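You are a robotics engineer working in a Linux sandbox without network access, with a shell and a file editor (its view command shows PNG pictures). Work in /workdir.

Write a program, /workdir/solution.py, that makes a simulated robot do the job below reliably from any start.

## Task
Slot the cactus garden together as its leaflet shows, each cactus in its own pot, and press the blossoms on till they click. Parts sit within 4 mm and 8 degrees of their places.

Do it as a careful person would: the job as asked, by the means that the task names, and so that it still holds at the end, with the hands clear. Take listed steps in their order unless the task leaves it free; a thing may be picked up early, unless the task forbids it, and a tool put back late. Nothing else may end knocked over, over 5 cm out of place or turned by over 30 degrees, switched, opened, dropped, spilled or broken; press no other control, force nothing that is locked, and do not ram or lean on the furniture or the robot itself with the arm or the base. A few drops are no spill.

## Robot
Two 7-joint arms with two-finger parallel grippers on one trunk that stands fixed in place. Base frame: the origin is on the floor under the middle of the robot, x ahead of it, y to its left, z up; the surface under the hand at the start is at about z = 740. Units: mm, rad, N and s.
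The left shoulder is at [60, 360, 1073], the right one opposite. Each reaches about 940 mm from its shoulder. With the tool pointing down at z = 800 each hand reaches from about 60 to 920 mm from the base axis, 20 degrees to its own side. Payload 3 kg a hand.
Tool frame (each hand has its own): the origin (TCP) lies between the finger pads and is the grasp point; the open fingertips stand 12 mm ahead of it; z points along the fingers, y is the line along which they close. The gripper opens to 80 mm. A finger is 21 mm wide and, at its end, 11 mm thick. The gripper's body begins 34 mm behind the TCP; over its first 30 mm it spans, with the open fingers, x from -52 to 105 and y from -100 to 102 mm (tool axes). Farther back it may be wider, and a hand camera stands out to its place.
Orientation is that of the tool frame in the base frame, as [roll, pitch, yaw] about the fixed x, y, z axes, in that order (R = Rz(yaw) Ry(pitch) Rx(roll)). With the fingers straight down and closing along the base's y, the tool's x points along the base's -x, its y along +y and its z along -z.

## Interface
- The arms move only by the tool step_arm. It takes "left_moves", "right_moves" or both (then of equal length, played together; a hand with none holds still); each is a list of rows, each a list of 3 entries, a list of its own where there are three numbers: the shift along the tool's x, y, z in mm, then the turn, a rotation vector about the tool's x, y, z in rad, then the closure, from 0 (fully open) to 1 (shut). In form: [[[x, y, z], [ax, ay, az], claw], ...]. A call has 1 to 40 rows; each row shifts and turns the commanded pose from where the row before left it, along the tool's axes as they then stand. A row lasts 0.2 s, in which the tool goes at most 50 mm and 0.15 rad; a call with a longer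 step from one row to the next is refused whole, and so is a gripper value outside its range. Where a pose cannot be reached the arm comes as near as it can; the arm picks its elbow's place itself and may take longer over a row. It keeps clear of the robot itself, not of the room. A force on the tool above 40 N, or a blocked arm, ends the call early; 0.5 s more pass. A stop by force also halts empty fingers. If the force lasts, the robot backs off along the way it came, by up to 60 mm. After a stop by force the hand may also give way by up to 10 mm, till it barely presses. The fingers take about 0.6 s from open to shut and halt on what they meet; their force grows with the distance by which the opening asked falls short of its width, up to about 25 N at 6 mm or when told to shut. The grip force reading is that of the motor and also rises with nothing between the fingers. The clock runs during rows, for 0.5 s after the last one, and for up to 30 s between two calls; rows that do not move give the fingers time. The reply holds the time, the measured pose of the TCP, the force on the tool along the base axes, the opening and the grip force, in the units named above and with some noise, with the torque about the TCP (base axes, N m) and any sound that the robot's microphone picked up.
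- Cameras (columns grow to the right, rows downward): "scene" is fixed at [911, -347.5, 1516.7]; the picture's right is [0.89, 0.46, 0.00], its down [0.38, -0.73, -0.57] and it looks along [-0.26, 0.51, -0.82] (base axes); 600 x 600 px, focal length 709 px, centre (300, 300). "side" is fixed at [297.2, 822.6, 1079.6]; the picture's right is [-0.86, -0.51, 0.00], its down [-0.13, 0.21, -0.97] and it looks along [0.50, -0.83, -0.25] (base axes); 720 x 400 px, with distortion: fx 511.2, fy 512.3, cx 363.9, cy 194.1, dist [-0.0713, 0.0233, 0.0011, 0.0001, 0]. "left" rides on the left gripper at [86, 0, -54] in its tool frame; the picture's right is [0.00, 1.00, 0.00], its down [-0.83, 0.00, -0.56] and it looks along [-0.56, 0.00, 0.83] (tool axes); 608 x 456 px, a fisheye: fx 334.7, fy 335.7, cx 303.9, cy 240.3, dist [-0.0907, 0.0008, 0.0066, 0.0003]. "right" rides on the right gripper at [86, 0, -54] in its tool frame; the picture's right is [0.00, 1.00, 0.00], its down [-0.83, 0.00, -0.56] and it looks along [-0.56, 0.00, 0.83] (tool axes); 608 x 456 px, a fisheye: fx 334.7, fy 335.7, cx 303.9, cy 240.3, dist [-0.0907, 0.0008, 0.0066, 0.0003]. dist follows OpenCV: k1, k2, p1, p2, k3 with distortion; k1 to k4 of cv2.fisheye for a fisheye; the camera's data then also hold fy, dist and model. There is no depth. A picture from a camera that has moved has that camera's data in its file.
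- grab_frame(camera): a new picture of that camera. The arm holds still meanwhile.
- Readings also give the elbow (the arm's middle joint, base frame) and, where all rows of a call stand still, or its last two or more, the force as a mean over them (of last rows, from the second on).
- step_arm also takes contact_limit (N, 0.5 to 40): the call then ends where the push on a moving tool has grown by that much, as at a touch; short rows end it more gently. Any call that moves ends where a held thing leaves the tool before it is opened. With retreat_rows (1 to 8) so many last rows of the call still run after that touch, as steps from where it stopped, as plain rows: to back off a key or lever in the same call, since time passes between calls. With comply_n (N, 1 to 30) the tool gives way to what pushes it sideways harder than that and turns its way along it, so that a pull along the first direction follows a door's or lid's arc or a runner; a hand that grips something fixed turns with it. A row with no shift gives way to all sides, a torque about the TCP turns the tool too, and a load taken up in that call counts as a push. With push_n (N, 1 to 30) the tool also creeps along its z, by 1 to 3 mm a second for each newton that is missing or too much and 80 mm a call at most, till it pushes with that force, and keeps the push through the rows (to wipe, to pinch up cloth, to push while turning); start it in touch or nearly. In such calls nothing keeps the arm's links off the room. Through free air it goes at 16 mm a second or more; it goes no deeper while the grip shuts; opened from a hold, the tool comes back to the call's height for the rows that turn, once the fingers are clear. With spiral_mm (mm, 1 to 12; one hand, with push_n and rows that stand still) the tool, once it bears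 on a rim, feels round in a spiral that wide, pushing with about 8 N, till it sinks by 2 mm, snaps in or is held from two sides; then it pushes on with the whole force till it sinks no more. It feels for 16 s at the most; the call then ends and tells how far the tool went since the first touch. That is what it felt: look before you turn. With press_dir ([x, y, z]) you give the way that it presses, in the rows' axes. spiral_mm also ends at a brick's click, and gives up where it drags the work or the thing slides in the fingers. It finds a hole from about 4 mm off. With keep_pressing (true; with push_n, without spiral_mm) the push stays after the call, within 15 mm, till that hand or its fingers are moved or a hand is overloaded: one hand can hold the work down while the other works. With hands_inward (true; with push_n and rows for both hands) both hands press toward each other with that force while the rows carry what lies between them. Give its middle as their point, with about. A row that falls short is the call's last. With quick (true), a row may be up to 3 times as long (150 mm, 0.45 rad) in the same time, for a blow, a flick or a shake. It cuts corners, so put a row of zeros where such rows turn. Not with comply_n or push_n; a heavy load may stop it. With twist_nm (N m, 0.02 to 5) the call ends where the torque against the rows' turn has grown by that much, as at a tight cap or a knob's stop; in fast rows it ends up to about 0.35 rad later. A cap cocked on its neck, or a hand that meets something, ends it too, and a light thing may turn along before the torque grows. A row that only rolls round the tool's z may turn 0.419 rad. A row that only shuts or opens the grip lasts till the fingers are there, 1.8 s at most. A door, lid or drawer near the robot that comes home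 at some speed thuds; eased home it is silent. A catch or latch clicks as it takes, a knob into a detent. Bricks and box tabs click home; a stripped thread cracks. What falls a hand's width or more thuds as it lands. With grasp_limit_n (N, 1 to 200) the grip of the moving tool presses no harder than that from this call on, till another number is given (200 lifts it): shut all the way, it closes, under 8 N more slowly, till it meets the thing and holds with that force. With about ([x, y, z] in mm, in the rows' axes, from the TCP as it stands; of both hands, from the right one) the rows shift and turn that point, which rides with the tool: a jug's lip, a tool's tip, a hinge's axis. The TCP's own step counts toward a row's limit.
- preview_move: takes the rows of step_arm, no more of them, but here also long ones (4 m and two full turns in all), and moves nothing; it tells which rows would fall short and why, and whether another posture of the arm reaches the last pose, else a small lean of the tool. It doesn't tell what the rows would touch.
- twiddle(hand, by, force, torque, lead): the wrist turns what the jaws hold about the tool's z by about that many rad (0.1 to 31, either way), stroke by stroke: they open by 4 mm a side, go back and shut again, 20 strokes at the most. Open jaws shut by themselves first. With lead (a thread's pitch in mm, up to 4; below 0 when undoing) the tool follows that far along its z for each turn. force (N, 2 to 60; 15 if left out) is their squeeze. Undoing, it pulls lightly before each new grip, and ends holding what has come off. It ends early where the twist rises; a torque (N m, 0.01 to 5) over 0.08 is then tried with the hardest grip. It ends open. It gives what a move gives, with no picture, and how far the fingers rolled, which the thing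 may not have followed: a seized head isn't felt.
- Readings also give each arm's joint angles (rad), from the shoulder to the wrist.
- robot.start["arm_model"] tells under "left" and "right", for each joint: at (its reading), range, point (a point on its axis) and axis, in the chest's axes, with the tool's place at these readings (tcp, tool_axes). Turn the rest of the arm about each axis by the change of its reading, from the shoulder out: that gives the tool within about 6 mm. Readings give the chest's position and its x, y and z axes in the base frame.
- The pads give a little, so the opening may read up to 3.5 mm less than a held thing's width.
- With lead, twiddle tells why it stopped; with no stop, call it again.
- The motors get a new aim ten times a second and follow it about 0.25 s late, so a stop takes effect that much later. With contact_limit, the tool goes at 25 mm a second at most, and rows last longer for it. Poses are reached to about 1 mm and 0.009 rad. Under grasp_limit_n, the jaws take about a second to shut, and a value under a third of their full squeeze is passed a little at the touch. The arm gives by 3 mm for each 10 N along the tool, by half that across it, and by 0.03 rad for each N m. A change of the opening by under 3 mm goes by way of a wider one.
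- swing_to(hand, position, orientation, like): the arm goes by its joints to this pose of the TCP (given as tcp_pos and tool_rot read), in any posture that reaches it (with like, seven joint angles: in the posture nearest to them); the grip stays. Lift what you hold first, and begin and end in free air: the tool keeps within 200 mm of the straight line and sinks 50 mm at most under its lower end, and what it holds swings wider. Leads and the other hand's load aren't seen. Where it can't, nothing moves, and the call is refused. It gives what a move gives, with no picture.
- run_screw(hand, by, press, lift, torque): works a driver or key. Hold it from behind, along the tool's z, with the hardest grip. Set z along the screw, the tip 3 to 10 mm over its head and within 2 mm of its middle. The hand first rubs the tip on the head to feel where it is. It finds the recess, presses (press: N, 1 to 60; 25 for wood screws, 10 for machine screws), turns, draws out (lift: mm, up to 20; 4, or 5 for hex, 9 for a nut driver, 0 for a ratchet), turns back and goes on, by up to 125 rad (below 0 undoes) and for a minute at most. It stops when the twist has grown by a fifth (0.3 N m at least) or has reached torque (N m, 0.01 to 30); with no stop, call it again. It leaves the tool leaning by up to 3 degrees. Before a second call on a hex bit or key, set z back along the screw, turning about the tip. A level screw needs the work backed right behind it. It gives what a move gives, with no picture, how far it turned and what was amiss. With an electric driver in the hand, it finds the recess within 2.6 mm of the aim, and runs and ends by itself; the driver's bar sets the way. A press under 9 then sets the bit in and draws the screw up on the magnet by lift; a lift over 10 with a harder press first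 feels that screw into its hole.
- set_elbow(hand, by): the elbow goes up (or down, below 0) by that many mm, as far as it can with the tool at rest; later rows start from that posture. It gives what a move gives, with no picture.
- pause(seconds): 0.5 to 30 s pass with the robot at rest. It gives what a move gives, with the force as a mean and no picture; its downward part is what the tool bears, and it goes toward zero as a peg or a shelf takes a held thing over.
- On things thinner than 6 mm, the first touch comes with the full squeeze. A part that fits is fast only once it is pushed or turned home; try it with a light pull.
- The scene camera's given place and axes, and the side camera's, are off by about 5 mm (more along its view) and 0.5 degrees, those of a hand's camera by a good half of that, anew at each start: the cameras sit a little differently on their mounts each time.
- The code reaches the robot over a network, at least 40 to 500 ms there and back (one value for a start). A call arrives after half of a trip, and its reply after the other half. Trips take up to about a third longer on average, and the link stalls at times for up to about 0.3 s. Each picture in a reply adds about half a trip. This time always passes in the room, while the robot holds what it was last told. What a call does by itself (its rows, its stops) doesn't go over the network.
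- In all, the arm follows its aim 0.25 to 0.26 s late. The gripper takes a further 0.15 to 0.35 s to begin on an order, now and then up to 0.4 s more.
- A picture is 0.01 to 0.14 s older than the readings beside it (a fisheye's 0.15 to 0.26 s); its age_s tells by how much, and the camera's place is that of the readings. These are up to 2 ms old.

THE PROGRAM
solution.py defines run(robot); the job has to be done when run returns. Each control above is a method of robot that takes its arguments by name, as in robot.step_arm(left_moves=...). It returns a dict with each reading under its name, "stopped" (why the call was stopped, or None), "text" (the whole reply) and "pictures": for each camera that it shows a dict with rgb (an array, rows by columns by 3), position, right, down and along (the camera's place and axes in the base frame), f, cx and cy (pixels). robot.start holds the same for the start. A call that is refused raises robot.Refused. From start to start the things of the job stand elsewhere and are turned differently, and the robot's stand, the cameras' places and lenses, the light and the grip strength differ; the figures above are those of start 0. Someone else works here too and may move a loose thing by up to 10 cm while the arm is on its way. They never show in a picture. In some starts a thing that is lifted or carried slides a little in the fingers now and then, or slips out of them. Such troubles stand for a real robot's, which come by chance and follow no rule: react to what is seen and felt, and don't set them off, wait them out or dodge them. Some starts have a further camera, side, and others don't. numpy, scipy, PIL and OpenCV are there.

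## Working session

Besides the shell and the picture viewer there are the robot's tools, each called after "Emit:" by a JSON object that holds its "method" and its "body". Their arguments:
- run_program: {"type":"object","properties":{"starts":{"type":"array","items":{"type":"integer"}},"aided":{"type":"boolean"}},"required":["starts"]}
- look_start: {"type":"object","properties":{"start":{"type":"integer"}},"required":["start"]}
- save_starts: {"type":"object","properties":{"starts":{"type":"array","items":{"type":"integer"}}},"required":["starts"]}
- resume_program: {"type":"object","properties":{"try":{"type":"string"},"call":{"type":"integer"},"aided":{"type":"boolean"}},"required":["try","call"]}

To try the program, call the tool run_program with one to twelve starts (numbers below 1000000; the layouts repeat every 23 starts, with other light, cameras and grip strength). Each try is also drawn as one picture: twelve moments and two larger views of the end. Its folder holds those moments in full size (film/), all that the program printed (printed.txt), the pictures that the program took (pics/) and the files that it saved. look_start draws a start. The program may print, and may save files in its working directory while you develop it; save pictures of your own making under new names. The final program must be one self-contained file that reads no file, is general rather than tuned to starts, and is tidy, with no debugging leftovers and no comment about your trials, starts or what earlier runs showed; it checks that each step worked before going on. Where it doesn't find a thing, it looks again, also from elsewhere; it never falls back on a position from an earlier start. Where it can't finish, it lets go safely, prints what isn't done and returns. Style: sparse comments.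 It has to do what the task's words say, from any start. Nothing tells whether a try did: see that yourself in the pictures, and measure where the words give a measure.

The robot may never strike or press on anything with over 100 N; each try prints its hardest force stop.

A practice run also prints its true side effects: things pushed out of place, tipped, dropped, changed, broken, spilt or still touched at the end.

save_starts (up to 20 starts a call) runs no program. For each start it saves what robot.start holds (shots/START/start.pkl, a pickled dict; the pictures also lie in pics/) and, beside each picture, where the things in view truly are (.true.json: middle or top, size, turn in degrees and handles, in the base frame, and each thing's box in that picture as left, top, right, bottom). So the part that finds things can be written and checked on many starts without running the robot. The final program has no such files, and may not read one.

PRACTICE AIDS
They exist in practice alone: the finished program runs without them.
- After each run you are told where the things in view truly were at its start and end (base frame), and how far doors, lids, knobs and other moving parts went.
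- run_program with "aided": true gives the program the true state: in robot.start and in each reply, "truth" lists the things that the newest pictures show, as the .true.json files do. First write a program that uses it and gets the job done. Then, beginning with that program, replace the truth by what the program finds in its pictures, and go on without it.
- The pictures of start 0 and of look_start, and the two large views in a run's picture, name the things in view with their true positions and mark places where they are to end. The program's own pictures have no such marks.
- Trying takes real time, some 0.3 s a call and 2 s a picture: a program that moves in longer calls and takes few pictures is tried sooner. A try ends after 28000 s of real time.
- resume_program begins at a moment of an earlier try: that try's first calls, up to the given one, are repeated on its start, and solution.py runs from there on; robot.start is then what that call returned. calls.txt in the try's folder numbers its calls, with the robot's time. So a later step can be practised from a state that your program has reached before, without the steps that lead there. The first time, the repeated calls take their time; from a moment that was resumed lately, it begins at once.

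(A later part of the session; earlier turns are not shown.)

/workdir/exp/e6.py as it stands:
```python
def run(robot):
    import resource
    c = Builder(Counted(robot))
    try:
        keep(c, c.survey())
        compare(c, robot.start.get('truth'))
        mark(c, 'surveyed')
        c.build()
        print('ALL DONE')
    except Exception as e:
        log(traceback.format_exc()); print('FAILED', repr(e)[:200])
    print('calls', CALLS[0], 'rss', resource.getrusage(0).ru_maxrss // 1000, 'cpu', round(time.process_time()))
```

View /workdir/runs/019_start10/film.png

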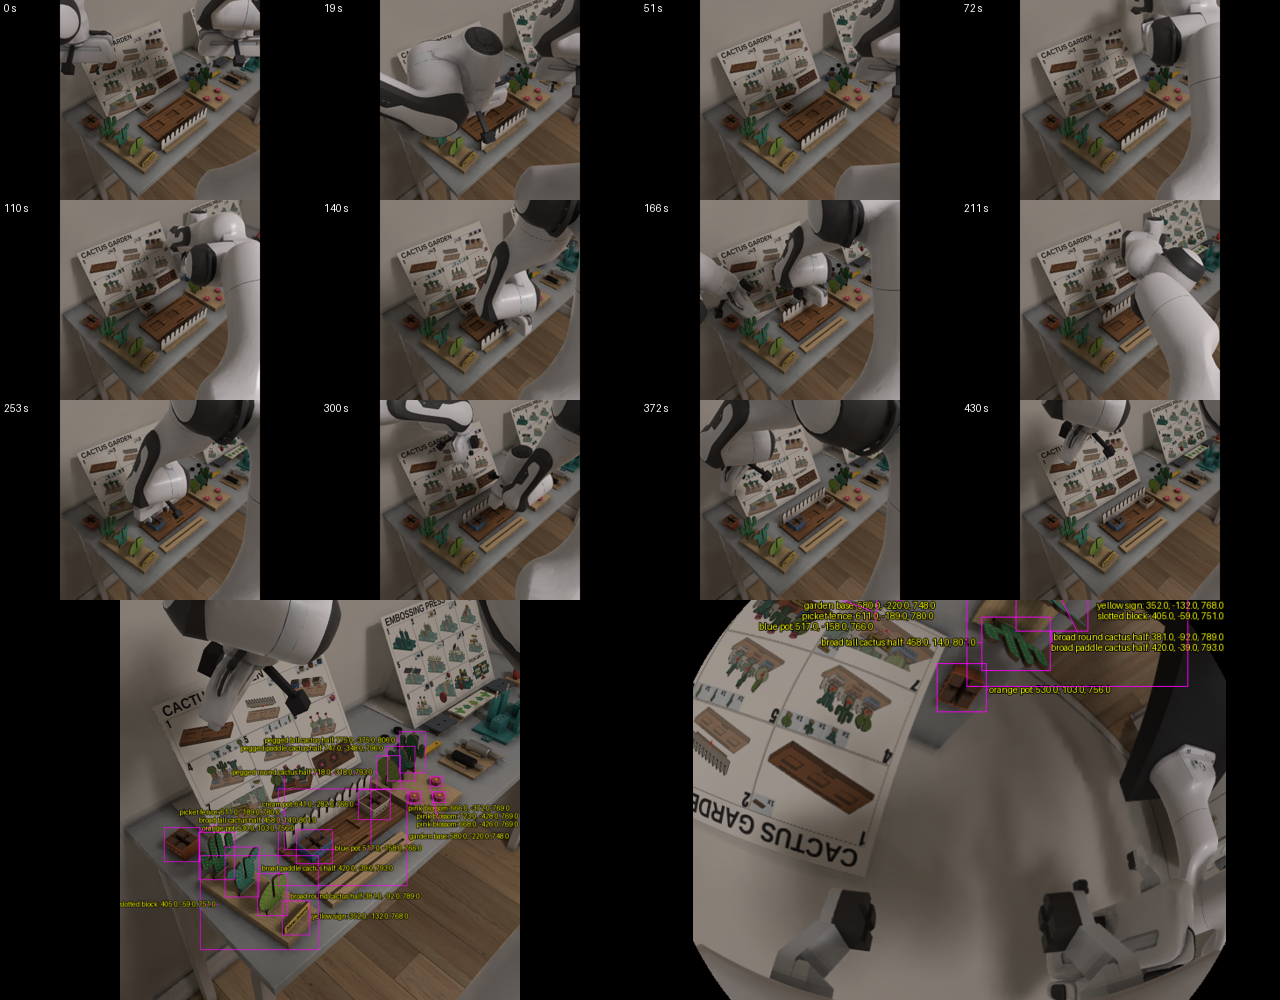

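```bash
cd /workdir; wc -l src/*.py exp/dbg.py exp/e6.py; cat src/a_math.py src/b_shapes.py
```

```text
   65 src/a_math.py
  204 src/b_shapes.py
  320 src/c_vision.py
  217 src/d_arm.py
  180 src/e_cell.py
   92 src/f_survey.py
  209 src/g_jobs.py
  273 src/h_work.py
   99 exp/dbg.py
   12 exp/e6.py
 1671 total
"""Assembles the cactus garden: one hand carries each part, the other hand's camera watches."""
import collections
import itertools

import cv2
import numpy as np
from scipy.spatial.transform import Rotation

# ---------------------------------------------------------------- poses (4 x 4, mm)


def shift(x=0.0, y=0.0, z=0.0):
    T = np.eye(4)
    T[:3, 3] = x, y, z
    return T


def twist(d):
    T = shift(*d[:3])
    T[:3, :3] = Rotation.from_rotvec(d[3:]).as_matrix()
    return T


def turn(axis, degrees):
    return twist(np.radians(degrees) * np.eye(6)[3 + "xyz".index(axis)])


def inv(T):
    U = np.eye(4)
    U[:3, :3] = T[:3, :3].T
    U[:3, 3] = -T[:3, 3] @ T[:3, :3]
    return U


def between(A, B):
    """Shift and rotation vector that lead from A to B, in A's axes."""
    D = inv(A) @ B
    return np.r_[D[:3, 3], Rotation.from_matrix(D[:3, :3]).as_rotvec()]


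def gap(A, B):
    d = between(A, B)
    return np.linalg.norm(d[:3]), np.degrees(np.linalg.norm(d[3:]))


def act(T, points):
    return points @ T[:3, :3].T + T[:3, 3]


def unit(v):
    return v / (np.linalg.norm(v, axis=-1, keepdims=True) + 1e-12)


def heading(T):
    return np.degrees(np.arctan2(T[1, 0] - T[0, 1], T[0, 0] + T[1, 1]))


def lattice(*axes):
    return np.array(list(itertools.product(*axes)), float)


def spaced(a, b, step):
    return np.linspace(a, b, int(np.ceil(abs(b - a) / step)) + 1)


# ---------------------------------------------------------------- what the things look like

# log(R/G), log(B/G), least and greatest brightness against the table's
COLOURS = {
    "board": (0.33, -0.37, 0.25, 1.1), "pine": (0.15, -0.25, 0.45, 1.5),
    "soil": (0.24, -0.18, 0.2, 0.75), "white": (0.02, -0.02, 0.7, 2.8),
    "pink": (0.66, 0.16, 0.3, 1.4),
    "orange": (0.48, -0.29, 0.2, 1.1), "cream": (0.06, -0.09, 0.4, 2.0),
    "blue": (-0.28, 0.31, 0.2, 1.2), "round": (-0.25, -0.74, 0.25, 1.3),
    "paddle": (-0.66, -0.13, 0.2, 1.2), "tall": (-0.61, -0.42, 0.15, 1.0),
    "yellow": (0.13, -0.60, 0.3, 1.8), "tan": (0.20, -0.35, 0.35, 1.8),
    "cut": (0.27, -0.22, 0.1, 0.75), "hole": None, "any": None,
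}
COLOUR = {name: i for i, name in enumerate(COLOURS)}
X, Y, Z = np.eye(3)
PLY = 5.0

# half outlines (across, up) of the flat parts, from the middle of the foot
OUTLINES = {
    "broad tall": [
        (0, 0), (18, 0), (20, 3), (20, 24), (14, 30), (14, 55), (30, 55), (35.3, 57.2),
        (37.5, 62.5), (37.5, 89.5), (35.3, 94.8), (30, 97), (24.7, 94.8), (22.5, 89.5), (22.5, 71),
        (14, 71), (14, 101), (12.1, 108), (7.5, 113), (2.9, 115), (2.9, 59), (0, 59)],
    "broad paddle": [
        (0, 0), (18, 0), (20, 3), (20, 24), (14, 31), (19, 39), (22, 49), (23, 60), (22, 72),
        (29, 75), (35, 82), (38, 91), (36, 96), (31, 97.5), (23, 95), (15.5, 87), (10, 93),
        (2.9, 96), (2.9, 49), (0, 49)],
    "broad round": [
        (0, 0), (18, 0), (20, 3), (20, 24), (13.5, 31.5), (22.5, 37), (30.3, 45), (34, 53), (35, 60),
        (34, 67), (30.3, 75), (22.5, 83), (13.4, 87.7), (2.9, 90), (2.9, 45.5), (0, 45.5)],
    "pegged tall": [
        (0, 58.5), (2.9, 58.5), (2.9, 2), (4.5, 0), (12, 0), (14, 3), (14, 24), (13.7, 70), (27, 70),
        (31.6, 71.9), (33.5, 76.5), (33.5, 95.5), (31.6, 100), (27, 102), (22.4, 100), (20.5, 95.5),
        (20.5, 83), (13.7, 83), (13.7, 101), (12, 108), (7.5, 113), (2.75, 115), (2.75, 122),
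        (1.5, 124), (0, 124)],
    "pegged paddle": [
        (0, 49), (2.9, 49), (2.9, 2), (4.5, 0), (12, 0), (14, 3), (14, 24), (12, 30.5), (17, 39),
        (20, 49), (20.5, 59), (27, 60), (33, 65), (36, 72), (33.5, 76.5), (28, 77.5), (19, 74.5),
        (15, 85), (9, 92), (2.75, 95), (2.75, 102), (1.5, 104), (0, 104)],
    "pegged round": [
        (0, 46), (2.9, 46), (2.9, 2), (4.5, 0), (12, 0), (14, 3), (14, 24), (12, 31), (20, 36.5),
        (26.8, 44.5), (30, 52), (31, 59.5), (30, 67), (26.8, 74.5), (20, 82.5), (12, 87.2),
        (2.75, 89.4), (2.75, 96), (1.5, 98), (0, 98)],
    "sign": [
        (0, 0), (18, 0), (20, 2), (20, 10), (31, 10), (33, 12), (33, 29), (31, 31), (0, 31)],
    "fence": [(0, 0), (98, 0), (100, 2), (100, 10), (123, 10)] + [
        p for c in range(115, -1, -23)
        for p in ((c + 8, 58), (c, 68), (c - 8, 58), (c - 8, 36), (c - 15, 36)) if p[0] >= 0],
}


class Shape:
    """Edges, coloured surface samples and solid boxes of a rigid thing, in its own frame."""

    def __init__(self, boxes, step=2.5):
        self.boxes, self.step, self.mask = np.array(boxes, float), step, None
        self.edges = np.zeros((0, 15))  # point, tangent, normals and colours left and right, rounded
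        self.skin = np.zeros((0, 8))    # point, normal, colour, weight
        grids = [lattice(*[spaced(a, b, 2 * step) for a, b in zip(*box)]) for box in self.boxes]
        self.hull = np.vstack([g[(g[:, None] == box).any((1, 2))] for g, box in zip(grids, self.boxes)])

    def line(self, a, b, left, right, colours, rounded=False):
        n = max(1, round(np.linalg.norm(b - a) / self.step))
        points = a + (np.arange(n)[:, None] + 0.5) / n * (b - a)
        rest = np.r_[unit(b - a), unit(left), unit(right), [COLOUR[c] for c in colours], rounded]
        self.edges = np.vstack([self.edges, np.c_[points, np.tile(rest, (n, 1))]])

    def rim(self, corners, normal, face, side, flat=False):
        """A closed border with the face on its left."""
        for a, b in zip(corners, np.roll(corners, -1, 0)):
            if np.linalg.norm(b - a) > 0.9:
                colour = face((a + b) / 2) if callable(face) else face
                self.line(a, b, normal, normal if flat else np.cross(b - a, normal), (colour, side))

    def paint(self, points, normal, colour, weight=1.0):
        rest = np.r_[normal, COLOUR[colour], weight / len(points)]
        self.skin = np.vstack([self.skin, np.c_[points, np.tile(rest, (len(points), 1))]])

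    def covers(self, points):
        cells = np.rint((points[..., 1:] + (130, 10)) * 4).astype(int)
        return self.mask[cells[..., 1].clip(0, 559), cells[..., 0].clip(0, 1039)]


def rectangle(dx, dy, z, x=0.0, y=0.0):
    return np.array([(1, -1, 0), (1, 1, 0), (-1, 1, 0), (-1, -1, 0)]) * (dx / 2, dy / 2, 0) + (x, y, z)


def border(corners, step):
    return np.vstack([np.linspace(a, b, int(np.linalg.norm(b - a) / step) + 1, endpoint=False)
                      for a, b in zip(corners, np.roll(corners, -1, 0))])


def plate_shape(name, colour, tab):
    half = np.array(OUTLINES[name], float)
    outline = np.vstack([half, half[::-1] * (-1, 1)])
    width, height = half.max(0)
    s = Shape([[(-PLY / 2, -width, 0), (PLY / 2, width, height)]], 4.0 if width > 60 else 2.0)
    image = np.zeros((560, 1040), np.uint8)
    cv2.fillPoly(image, [np.rint((outline + (130, 10)) * 4).astype(np.int32)], 1)
    depth = (cv2.distanceTransform(image, cv2.DIST_L2, 3)
             - cv2.distanceTransform(1 - image, cv2.DIST_L2, 3)) / 4
    s.mask = depth
    s.hull = s.hull[s.covers(s.hull) > -1]
    pitch = max(4.0, np.sqrt(width * height) / 8)
    grid = lattice([0], np.arange(-width - 8, width + 9, pitch), np.arange(tab + 3, height + 9, pitch))
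    inside = s.covers(grid)
    for sign in (1, -1):
        corners = np.c_[np.full(len(outline), sign * PLY / 2), outline * (sign, 1)]
        s.rim(corners, sign * X, lambda p: colour if p[2] > tab else "tan", "cut")
        foot = half[np.abs(half[:, 1] - tab) < 0.1, 0].min() - 1
        start = 4.0 if name.startswith("pegged") else 0.0
        for a, b in ((-foot, -start), (start, foot)):
            s.line(np.array([sign * PLY / 2, sign * a, tab]), np.array([sign * PLY / 2, sign * b, tab]),
                   sign * X, sign * X, (colour, "tan"))
        s.paint(grid[inside > 1.5] + sign * X * PLY / 2, sign * X, colour)
        s.paint(grid[(inside < -4) & (inside > -10)] + sign * X * PLY / 2, sign * X, colour, -0.6)
    s.hull = np.vstack([s.hull, s.edges[::2, :3]])
    return s


POT = (45.0, 53.0, 32.0)
POT_FOOT = (37.8, 48.1)


def octagon(dx, dy, z, corner=1.3):
    corners = rectangle(dx, dy, z)
    return np.array([c + corner * unit(corners[(i + k) % 4] - c) for i, c in enumerate(corners) for k in (-1, 1)])


def pot_shape(colour):
    dx, dy, h = POT
    s = Shape([[(-dx / 2, -dy / 2, h - 5), (dx / 2, dy / 2, h)],
               [(-POT_FOOT[0] / 2, -POT_FOOT[1] / 2, 0), (POT_FOOT[0] / 2, POT_FOOT[1] / 2, h)]])
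    top, band, foot = octagon(46.1, 54, 32.65), octagon(43.3, 51.7, 26), octagon(*POT_FOOT, 0)
    sides = unit(np.cross(np.roll(top, -1, 0) - top, Z))
    walls = unit(sides - Z / 12)
    for i, j in zip(range(-1, 7), range(8)):
        s.line(foot[j], band[j], walls[i], walls[j], (colour, colour), True)
        if i % 2:
            s.line(top[i], top[j], Z, sides[i], (colour, colour), True)
            s.line(foot[j], foot[i], -Z, walls[i], ("any", colour), True)
            wall = [top[i] + f * (top[j] - top[i]) - sides[i] * (0.5 + d / 10) - d * Z
                    for f in (0.13, 0.38, 0.62, 0.87) for d in (4, 13, 22)]
            s.paint(np.array(wall), sides[i], colour, 0.7)
    s.rim(octagon(42.5, 50.5, 32.4, 0.6), Z, "soil", colour, flat=True)
    s.paint(lattice([-16, -9, 9, 16], [-20, -10, 10, 20], [h]), Z, "soil")
    s.paint(border(rectangle(dx + 14, dy + 14, h), 12), Z, "soil", -0.7)
    return s


BOARD = (110.0, 270.0, 16.0)
POCKETS = {"blue": 88.0, "orange": 0.0, "cream": -88.0}
SLOT_OFFSET, BEVEL = 44.0, 0.6


def block_shape(dx, dy, h, colour="pine"):
    s = Shape([[(-dx / 2, -dy / 2, 0), (dx / 2, dy / 2, h)]], 4.0)
    s.rim(rectangle(dx, dy, h - BEVEL), Z, colour, colour)
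    s.paint(border(rectangle(dx - 12, dy - 12, h), 22), Z, colour)
    s.paint(border(rectangle(dx + 26, dy + 26, h), 28), Z, colour, -0.8)
    return s


def board_shape():
    s, h = block_shape(*BOARD, "board"), BOARD[2] - BEVEL
    holes = [rectangle(40.7, 50.4, h, 0, y) for y in POCKETS.values()]
    for hole in holes + [rectangle(5.8, 201, h, SLOT_OFFSET), rectangle(5.8, 41, h, -SLOT_OFFSET)]:
        s.rim(hole[::-1], Z, "board", "hole")
    return s


def blossom_shape():
    s = Shape([[(-9, -9, 0), (9, 9, 14)], [(-11, -12.5, 6), (11, 12.5, 13)]], 1.5)
    a = np.radians(np.arange(0, 360, 10))
    ring = np.c_[np.sin(-a), np.cos(a), 0 * a]
    s.rim(ring * (10.3 + 2.4 * np.abs(np.cos(3 * a)))[:, None] + 13 * Z, Z, "pink", "pink")
    for a, b in zip(ring[::2] * 4, np.roll(ring[::2] * 4, -1, 0)):
        s.line(a + 14 * Z, b + 14 * Z, Z, Z, ("yellow", "pink"))
    s.paint(ring[::4] * 7.5 + 13 * Z, Z, "pink")
    s.paint(ring[::4] * 21 + 13 * Z, Z, "pink", -0.6)
    return s


def leaflet_shape():
    """The sheet lies in z = 0 and rises along x from its lower edge; its stand is a wedge."""
    s = Shape([[(0, -210, -4), (306, 210, 0)]], 6.0)
    sides = lattice(spaced(0, 300, 12), (-210, 210), spaced(-270, 0, 12))
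    s.hull = np.vstack([s.hull, sides[(sides[:, 2] > -1.75 * sides[:, 0]) & (sides[:, 2] > 0.58 * sides[:, 0] - 240)]])
    return s


BODY = np.array([[(-21, -102, -60), (21, 102, -34)], [(-25, -102, -105), (25, 102, -60)],
                 [(-32, -45, -105), (32, 45, -60)], [(-48, -48, -270), (48, 48, -105)],
                 [(-52, -17, -82), (-30, 17, -45)], [(70, -22, -84), (110, 22, -48)],
                 [(30, -9, -98), (78, 9, -66)]], float)
FINGER = np.array([[(-10.5, 0, back), (10.5, thick, front)]
                   for thick, back, front in ((13, 5, 12), (16, -2, 5), (20, -12, -2), (27, -34, -12))])


def hand_boxes(opening):
    finger = FINGER + Y * min(opening, 80) / 2
    return np.vstack([BODY, finger, np.sort(finger * (1, -1, 1), 1)])
```

```bash
cd /workdir; cat src/c_vision.py
```

```text
# ---------------------------------------------------------------- finding things in pictures


def spread(mm, degrees):
    return np.r_[np.ones(3) * mm, np.radians(np.ones(3) * degrees)]


class Link:
    """An uncertain pose: the estimate, and the prior's mean and deviation along its own axes."""

    def __init__(self, pose, sigma):
        self.set(pose, sigma)

    def set(self, pose, sigma=None):
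        self.pose, self.mean = pose.copy(), pose.copy()
        if sigma is not None:
            self.sigma = sigma


def compose(chain):
    T = np.eye(4)
    for link in chain:
        T = T @ link.pose
    return T


class Thing:
    def __init__(self, name, shape, pose=None):
        self.name, self.shape, self.carrier = name, shape, None
        self.link = Link(np.eye(4) if pose is None else pose, spread(3, 3))

    @property
    def chain(self):
        return (self.carrier.chain if self.carrier else []) + [self.link]

    @property
    def pose(self):
        return compose(self.chain)

    def put(self, pose, sigma=None, carrier=None):
        """Sets the pose in the room; from now on the thing rides on the carrier, a hand or a thing."""
        self.carrier = carrier
        self.link.set(inv(compose(carrier.chain)) @ pose if carrier else pose, sigma)


def ancestors(thing):
    return [thing] + (ancestors(thing.carrier) if isinstance(thing.carrier, Thing) else [])


def white_point(rgb):
    """Chroma and brightness of the grey things that fill most of a picture."""
    pixels = rgb[::3, ::3].reshape(-1, 3).astype(float)
    pixels = pixels[(pixels.min(1) > 50) & (pixels.max(1) < 245)]
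    logs = np.log(pixels + 4)
    chroma, centre = logs[:, (0, 2)] - logs[:, 1:2], np.zeros(2)
    for radius in np.repeat([0.25, 0.15, 0.1, 0.07, 0.05], 4):
        near = np.linalg.norm(chroma - centre, axis=1) < radius
        centre = chroma[near].mean(0)
    return centre, np.median(pixels[near].mean(1))


class Picture:
    def __init__(self, data, chain, white, hands):
        self.chain, self.hands, self.data = chain, hands, data
        self.rgb = cv2.GaussianBlur(data["rgb"].astype(np.float32), (0, 0), 0.6)
        logs = np.log(self.rgb + 4)
        self.chroma = logs[..., (0, 2)] - logs[..., 1:2] - white[0].astype(np.float32)
        self.light = np.log((self.rgb.max(2) + self.rgb.mean(2) + 2) / (2 * np.float32(white[1])))
        self.maps = {}

    @property
    def pose(self):
        return compose(self.chain)

    def likeness(self, colour):
        if colour not in self.maps:
            red, blue, dim, bright = list(COLOURS.values())[colour]
            centre = np.float32([red, blue])
            size = np.linalg.norm(centre)
            off = self.chroma - centre
            along = off @ unit(centre)
            across = (off ** 2).sum(2) - along ** 2
            along = np.where(along > 0, along / (0.06 + 0.5 * size), along / (0.05 + 0.25 * size))
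            beyond = np.maximum(0, np.maximum(np.log(dim) - self.light, self.light - np.log(bright)))
            cost = along ** 2 + across / (0.05 + 0.13 * size) ** 2 + (beyond / 0.15) ** 2
            self.maps[colour] = np.exp(-cost / 2).astype(np.float32)
        return self.maps[colour]

    def project(self, points):
        """Pixels of points in the camera's frame, and which of them are in the picture."""
        d, (k1, k2, k3, k4) = self.data, map(float, self.data["dist"])
        r = np.hypot(points[..., 0], points[..., 1]) + 1e-9
        angle = np.arctan2(r, points[..., 2])
        a = np.minimum(angle, 1.4) ** 2
        scale = angle * (1 + a * (k1 + a * (k2 + a * (k3 + a * k4)))) / r
        u, v = points[..., 0] * scale * d["f"] + d["cx"], points[..., 1] * scale * d["fy"] + d["cy"]
        rows, columns = self.light.shape
        return np.stack([u, v], -1), (angle < 1.02) & (u > 4) & (v > 4) & (u < columns - 5) & (v < rows - 5)


def hidden(eye, points, hands, things, own=None):
    """Which world points lie behind a hand or one of the things, seen from the eye."""
    blocked = np.zeros(len(points), bool)
    solids = [(pose, boxes, None) for pose, boxes in hands]
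    for pose, boxes, thing in solids + [(t.pose, t.shape.boxes, t) for t in things]:
        flat = thing is not None and thing.shape.mask is not None
        if thing is not None and thing is own and not flat:
            continue
        back = inv(pose)
        start = act(back, points)
        rays = act(back, eye) - start + 1e-9
        margin = np.array([-1.5, 1.5] if thing is None else [0, 0])[:, None, None]
        cuts = (boxes[:, :, None] + margin - start) / rays
        near, far = cuts.min(1).max(-1), cuts.max(1).min(-1)
        near = np.maximum(near, 0.6 / np.linalg.norm(rays, axis=1))
        hit = ((near < far) & (far < 1)).any(0)
        if flat and hit.any():
            along = np.linspace(near[0, hit], far[0, hit], 12)[..., None]
            depth = thing.shape.covers(start[hit] + along * rays[hit])
            hit[hit] = (depth > (0.5 if thing is own else -0.7)).any(0)
        blocked |= hit
    return blocked


def sample(image, uv):
    uv = uv.astype(np.float32)
    return cv2.remap(image, uv[..., 0], uv[..., 1], cv2.INTER_LINEAR, borderMode=cv2.BORDER_REPLICATE)


def colour_match(pictures, shape, poses, most=200):
    """How well the pictures show the shape's colours, for each of many poses."""
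    total, count = np.zeros(len(poses)), np.zeros(len(poses))
    stride = len(shape.skin) // most + 1
    skin = shape.skin[np.random.default_rng(0).permutation(len(shape.skin))[::stride]].astype(np.float32)
    for picture in pictures:
        local = (inv(picture.pose) @ poses).astype(np.float32)
        turned = local[:, :3, :3].transpose(0, 2, 1)
        points = skin[:, :3] @ turned + local[:, None, :3, 3]
        towards = unit((turned @ -local[:, :3, 3:])[..., 0])
        uv, seen = picture.project(points)
        weight = seen * np.clip(3 * towards @ skin[:, 3:6].T - 0.3, 0, 1) * skin[:, 7] * stride
        for colour in np.unique(skin[:, 6]):
            of = skin[:, 6] == colour
            total += (sample(picture.likeness(int(colour)), uv[:, of]) * weight[:, of]).sum(1)
        count += weight.clip(0).sum(1)
    return total / (count + 0.3)


def brighter(pictures, inside, outside, poses):
    """How much brighter the inside points look than their partners, for each of many poses."""
    total, count = np.zeros(len(poses)), np.zeros(len(poses))
    for picture in pictures:
        local = inv(picture.pose) @ poses
        (a, seen), (b, _) = (picture.project(points @ local[:, :3, :3].transpose(0, 2, 1) + local[:, None, :3, 3])
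                             for points in (inside, outside))
        total += (seen * np.clip(sample(picture.light, a) - sample(picture.light, b), -0.3, 0.3)).sum(1)
        count += seen.sum(1)
    return total / (count + len(inside) / 2) / 0.3


def search(pictures, shape, centre, extent, rest, keep=4):
    """Places round the centre where the shape, resting like rest, best matches the colours."""
    def poses(places):
        T = np.tile(np.eye(4), (len(places), 1, 1))
        T[:, :3, :3] = Rotation.from_euler("z", places[:, 2:]).as_matrix()
        T[:, :2, 3] = places[:, :2]
        return centre @ T @ rest

    rng = np.random.default_rng(0)
    limits = np.array([*extent, np.pi])
    places = rng.uniform(-limits, limits, (int(np.clip(np.prod(extent) / 5, 3000, 24000)), 3))
    score = colour_match(pictures, shape, poses(places), 30)
    for count, brood, stride in ((6 * keep, 60, (9, 9, 0.3)), (3 * keep, 60, (4, 4, 0.12)),
                                 (2 * keep, 60, (2, 2, 0.05)), (keep, 1, (0, 0, 0))):
        chosen = []
        for i in np.argsort(-score)[:2000]:
            if len(chosen) < count and all(np.hypot(*(places[i] - c)[:2]) > 22 for c in chosen):
                chosen.append(places[i])
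        noise = rng.normal(size=(len(chosen), brood, 3)) * stride
        noise[:, 0] = 0
        places = (np.array(chosen)[:, None] + noise).reshape(-1, 3)
        score = colour_match(pictures, shape, poses(places))
    return list(zip(poses(places), score))


class Sighting:
    """A thing's predicted edges in one picture, and the picture's edges beside each of them."""

    def __init__(self, picture, thing, scene, reach):
        self.picture, self.thing = picture, thing
        edges = thing.shape.edges
        camera = picture.pose
        local = inv(camera) @ thing.pose
        points = act(local, edges[:, :3])
        facing = -(edges[:, 6:12].reshape(-1, 2, 3) @ local[:3, :3].T * unit(points)[:, None]).sum(-1)
        uv, seen = picture.project(points)
        slope = np.stack([picture.project(points + 0.01 * e)[0] - uv for e in np.eye(3)], -1) / 0.01
        tangent = np.einsum("nij,nj->ni", slope, edges[:, 3:6] @ local[:3, :3].T)
        length = np.linalg.norm(tangent, axis=1)
        hole = edges[:, 13] == COLOUR["hole"]
        outline = (facing.max(1) > 0) & (facing.min(1) < 0)
        seen &= np.where(edges[:, 14], outline, np.where(hole, facing[:, 0], facing.max(1)) > 0.08) & (length > 0.4)
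        seen[seen] = ~hidden(camera[:3, 3], act(camera, points[seen]), picture.hands, scene, thing)
        self.count = seen.sum()
        if not self.count:
            return
        self.edges, self.uv, facing, hole = edges[seen], uv[seen], facing[seen], hole[seen]
        tangent = unit(tangent[seen])
        self.normal = tangent[:, ::-1] * (1, -1)
        self.points = act(camera, points[seen])
        self.gradient = np.einsum("ni,nij->nj", self.normal, slope[seen]) @ camera[:3, :3].T
        self.weight = np.minimum(1, length[seen] * thing.shape.step / 4)

        offsets = np.arange(-reach - 2, reach + 2.1, 0.5)
        line = self.uv[:, None] + offsets[:, None] * self.normal[:, None]
        profile = sum(sample(picture.rgb, line + k * tangent[:, None]) for k in (-1, 0, 1)) / 3
        change = profile[:, 4:-2] - profile[:, 2:-4]
        strength = np.linalg.norm(change, axis=2)
        before, here, after = strength[:, :-2], strength[:, 1:-1], strength[:, 2:]
        contrast = here / (profile[:, 4:-4].mean(2) + 25)
        self.offsets = offsets[4:-4]
        self.found = self.offsets + 0.25 * (after - before) / np.maximum(2 * here - before - after, 1e-6)
        cue, cues = np.zeros(here.shape), np.zeros((self.count, 1))
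        for side, part in ((0, slice(7, -1)), (1, slice(1, -7))):
            for colour in np.unique(self.edges[:, 12 + side]).astype(int):
                of = (self.edges[:, 12 + side] == colour) & (facing[:, side] > 0.15)
                if colour < COLOUR["hole"] and of.any():
                    cue[of] += sample(picture.likeness(colour), line[of][:, part])
                    cues[of] += 1
        cue = np.where(cues > 0, cue / np.maximum(cues, 1), 0.5)
        darker = np.where(hole[:, None] & (change[:, 1:-1].sum(2) < 0), 0.05, 1)
        peak = (here >= before) & (here > after)
        self.merit = peak * contrast ** 2 / (contrast ** 2 + 0.07 ** 2) * (0.25 + 0.75 * cue) * darker

    def jacobian(self, link):
        J = np.zeros((self.count, 6))
        for sign, chain in ((1, self.thing.chain), (-1, self.picture.chain)):
            if link in chain:
                frame = compose(chain[:chain.index(link) + 1])
                g = self.gradient @ frame[:3, :3]
                J += sign * np.c_[g, np.cross(act(inv(frame), self.points), g)]
        return J

    def match(self, expected, tolerance):
        value = self.merit * np.exp(-0.5 * np.minimum(((self.found - expected[:, None]) / tolerance) ** 2, 60))
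        best = np.arange(self.count), value.argmax(1)
        return np.where(value[best] > 0, self.found[best], expected), value[best]


def sightings(pictures, things, scene, reach):
    found = [Sighting(p, t, scene, reach) for p in pictures for t in things]
    return [s for s in found if s.count >= 4]


def align(pictures, things, scene, link, sigma, reach=14):
    """Coarse search for one link's pose, within about twice sigma."""
    seen = sightings(pictures, things, scene, reach)
    if not seen:
        return
    J = np.vstack([s.jacobian(link) for s in seen])
    merit = np.vstack([s.merit * s.weight[:, None] for s in seen]).astype(np.float32)
    keep = slice(None, None, len(J) // 500 + 1)
    J, merit = J[keep], merit[keep]
    rng = np.random.default_rng(0)
    tries = rng.normal(size=(3000, 6)) * sigma
    tries[0] = 0
    for blur, stride in ((3.5, 0.3), (2.5, 0.15), (2.0, 0.07), (1.5, 0.0)):
        kernel = np.exp(-0.5 * (np.arange(-8, 9) / blur) ** 2)
        padded = np.pad(merit, ((0, 0), (9, 9)))
        table = np.max([np.roll(padded, k - 8, 1) * w for k, w in enumerate(kernel)], 0)
        cells = np.rint((tries @ J.T + reach) * 2 + 9).clip(0, table.shape[1] - 1).astype(int)
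        score = table[np.arange(len(J)), cells].mean(1) - 0.002 * ((tries / sigma) ** 2).sum(1)
        best = tries[np.argsort(-score)[:30]]
        tries = np.vstack([best, np.repeat(best, 40, 0) + rng.normal(size=(1200, 6)) * sigma * stride])
    link.pose = link.pose @ twist(best[0])


def refine(pictures, things, scene, links, reaches=(5, 3, 2)):
    """Least-squares fit of the links to the pictures' edges; returns their remaining deviations."""
    stiffness = np.concatenate([link.sigma for link in links]) ** -2.0
    H = np.diag(stiffness)
    for reach in reaches:
        seen = sightings(pictures, things, scene, reach)
        rows = [np.hstack([s.jacobian(link) for link in links]) for s in seen]
        prior = np.concatenate([between(link.pose, link.mean) for link in links])
        step = np.zeros(len(prior))
        for tolerance in np.geomspace(reach / 2, max(0.7, reach / 4), 4):
            H, b = np.diag(stiffness), stiffness * prior
            for s, J in zip(seen, rows):
                found, value = s.match(J @ step, tolerance)
                weighted = J.T * (s.weight * value)
                H += weighted @ J
                b = b + weighted @ found
            step = np.linalg.solve(H, b)
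        for link, d in zip(links, step.reshape(-1, 6)):
            link.pose = link.pose @ twist(d)
    return np.sqrt(np.diag(np.linalg.inv(H))).reshape(-1, 6)


def agreement(pictures, things, scene):
    """The share of the things' visible edges that the pictures bear out."""
    seen = sightings(pictures, things, scene, 2)
    return sum(s.weight @ s.match(np.zeros(s.count), 1.0)[1] for s in seen) / (sum(s.weight.sum() for s in seen) + 5)


def line_up(pictures, things, scene, link, wide):
    """Fits the link near its prior and, if that fits clearly better, up to about twice wide from there."""
    pose, mean, results = link.pose, link.mean, []
    for far in (False, True):
        link.pose, link.mean = pose, mean
        if far:
            align(pictures, things, scene, link, wide, 30)
            link.set(link.pose)
        align(pictures, things, scene, link, link.sigma * 0.7)
        refine(pictures, things, scene, [link], (4, 2))
        results.append((agreement(pictures, things, scene) - 0.04 * far, link.pose, link.mean))
    if results[1][0] > results[0][0]: log("  wide", things[0].name, results[0][0], results[1][0] + 0.04, between(pose, results[1][1]) * DEG)
    _, link.pose, link.mean = max(results, key=lambda r: r[0])
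```

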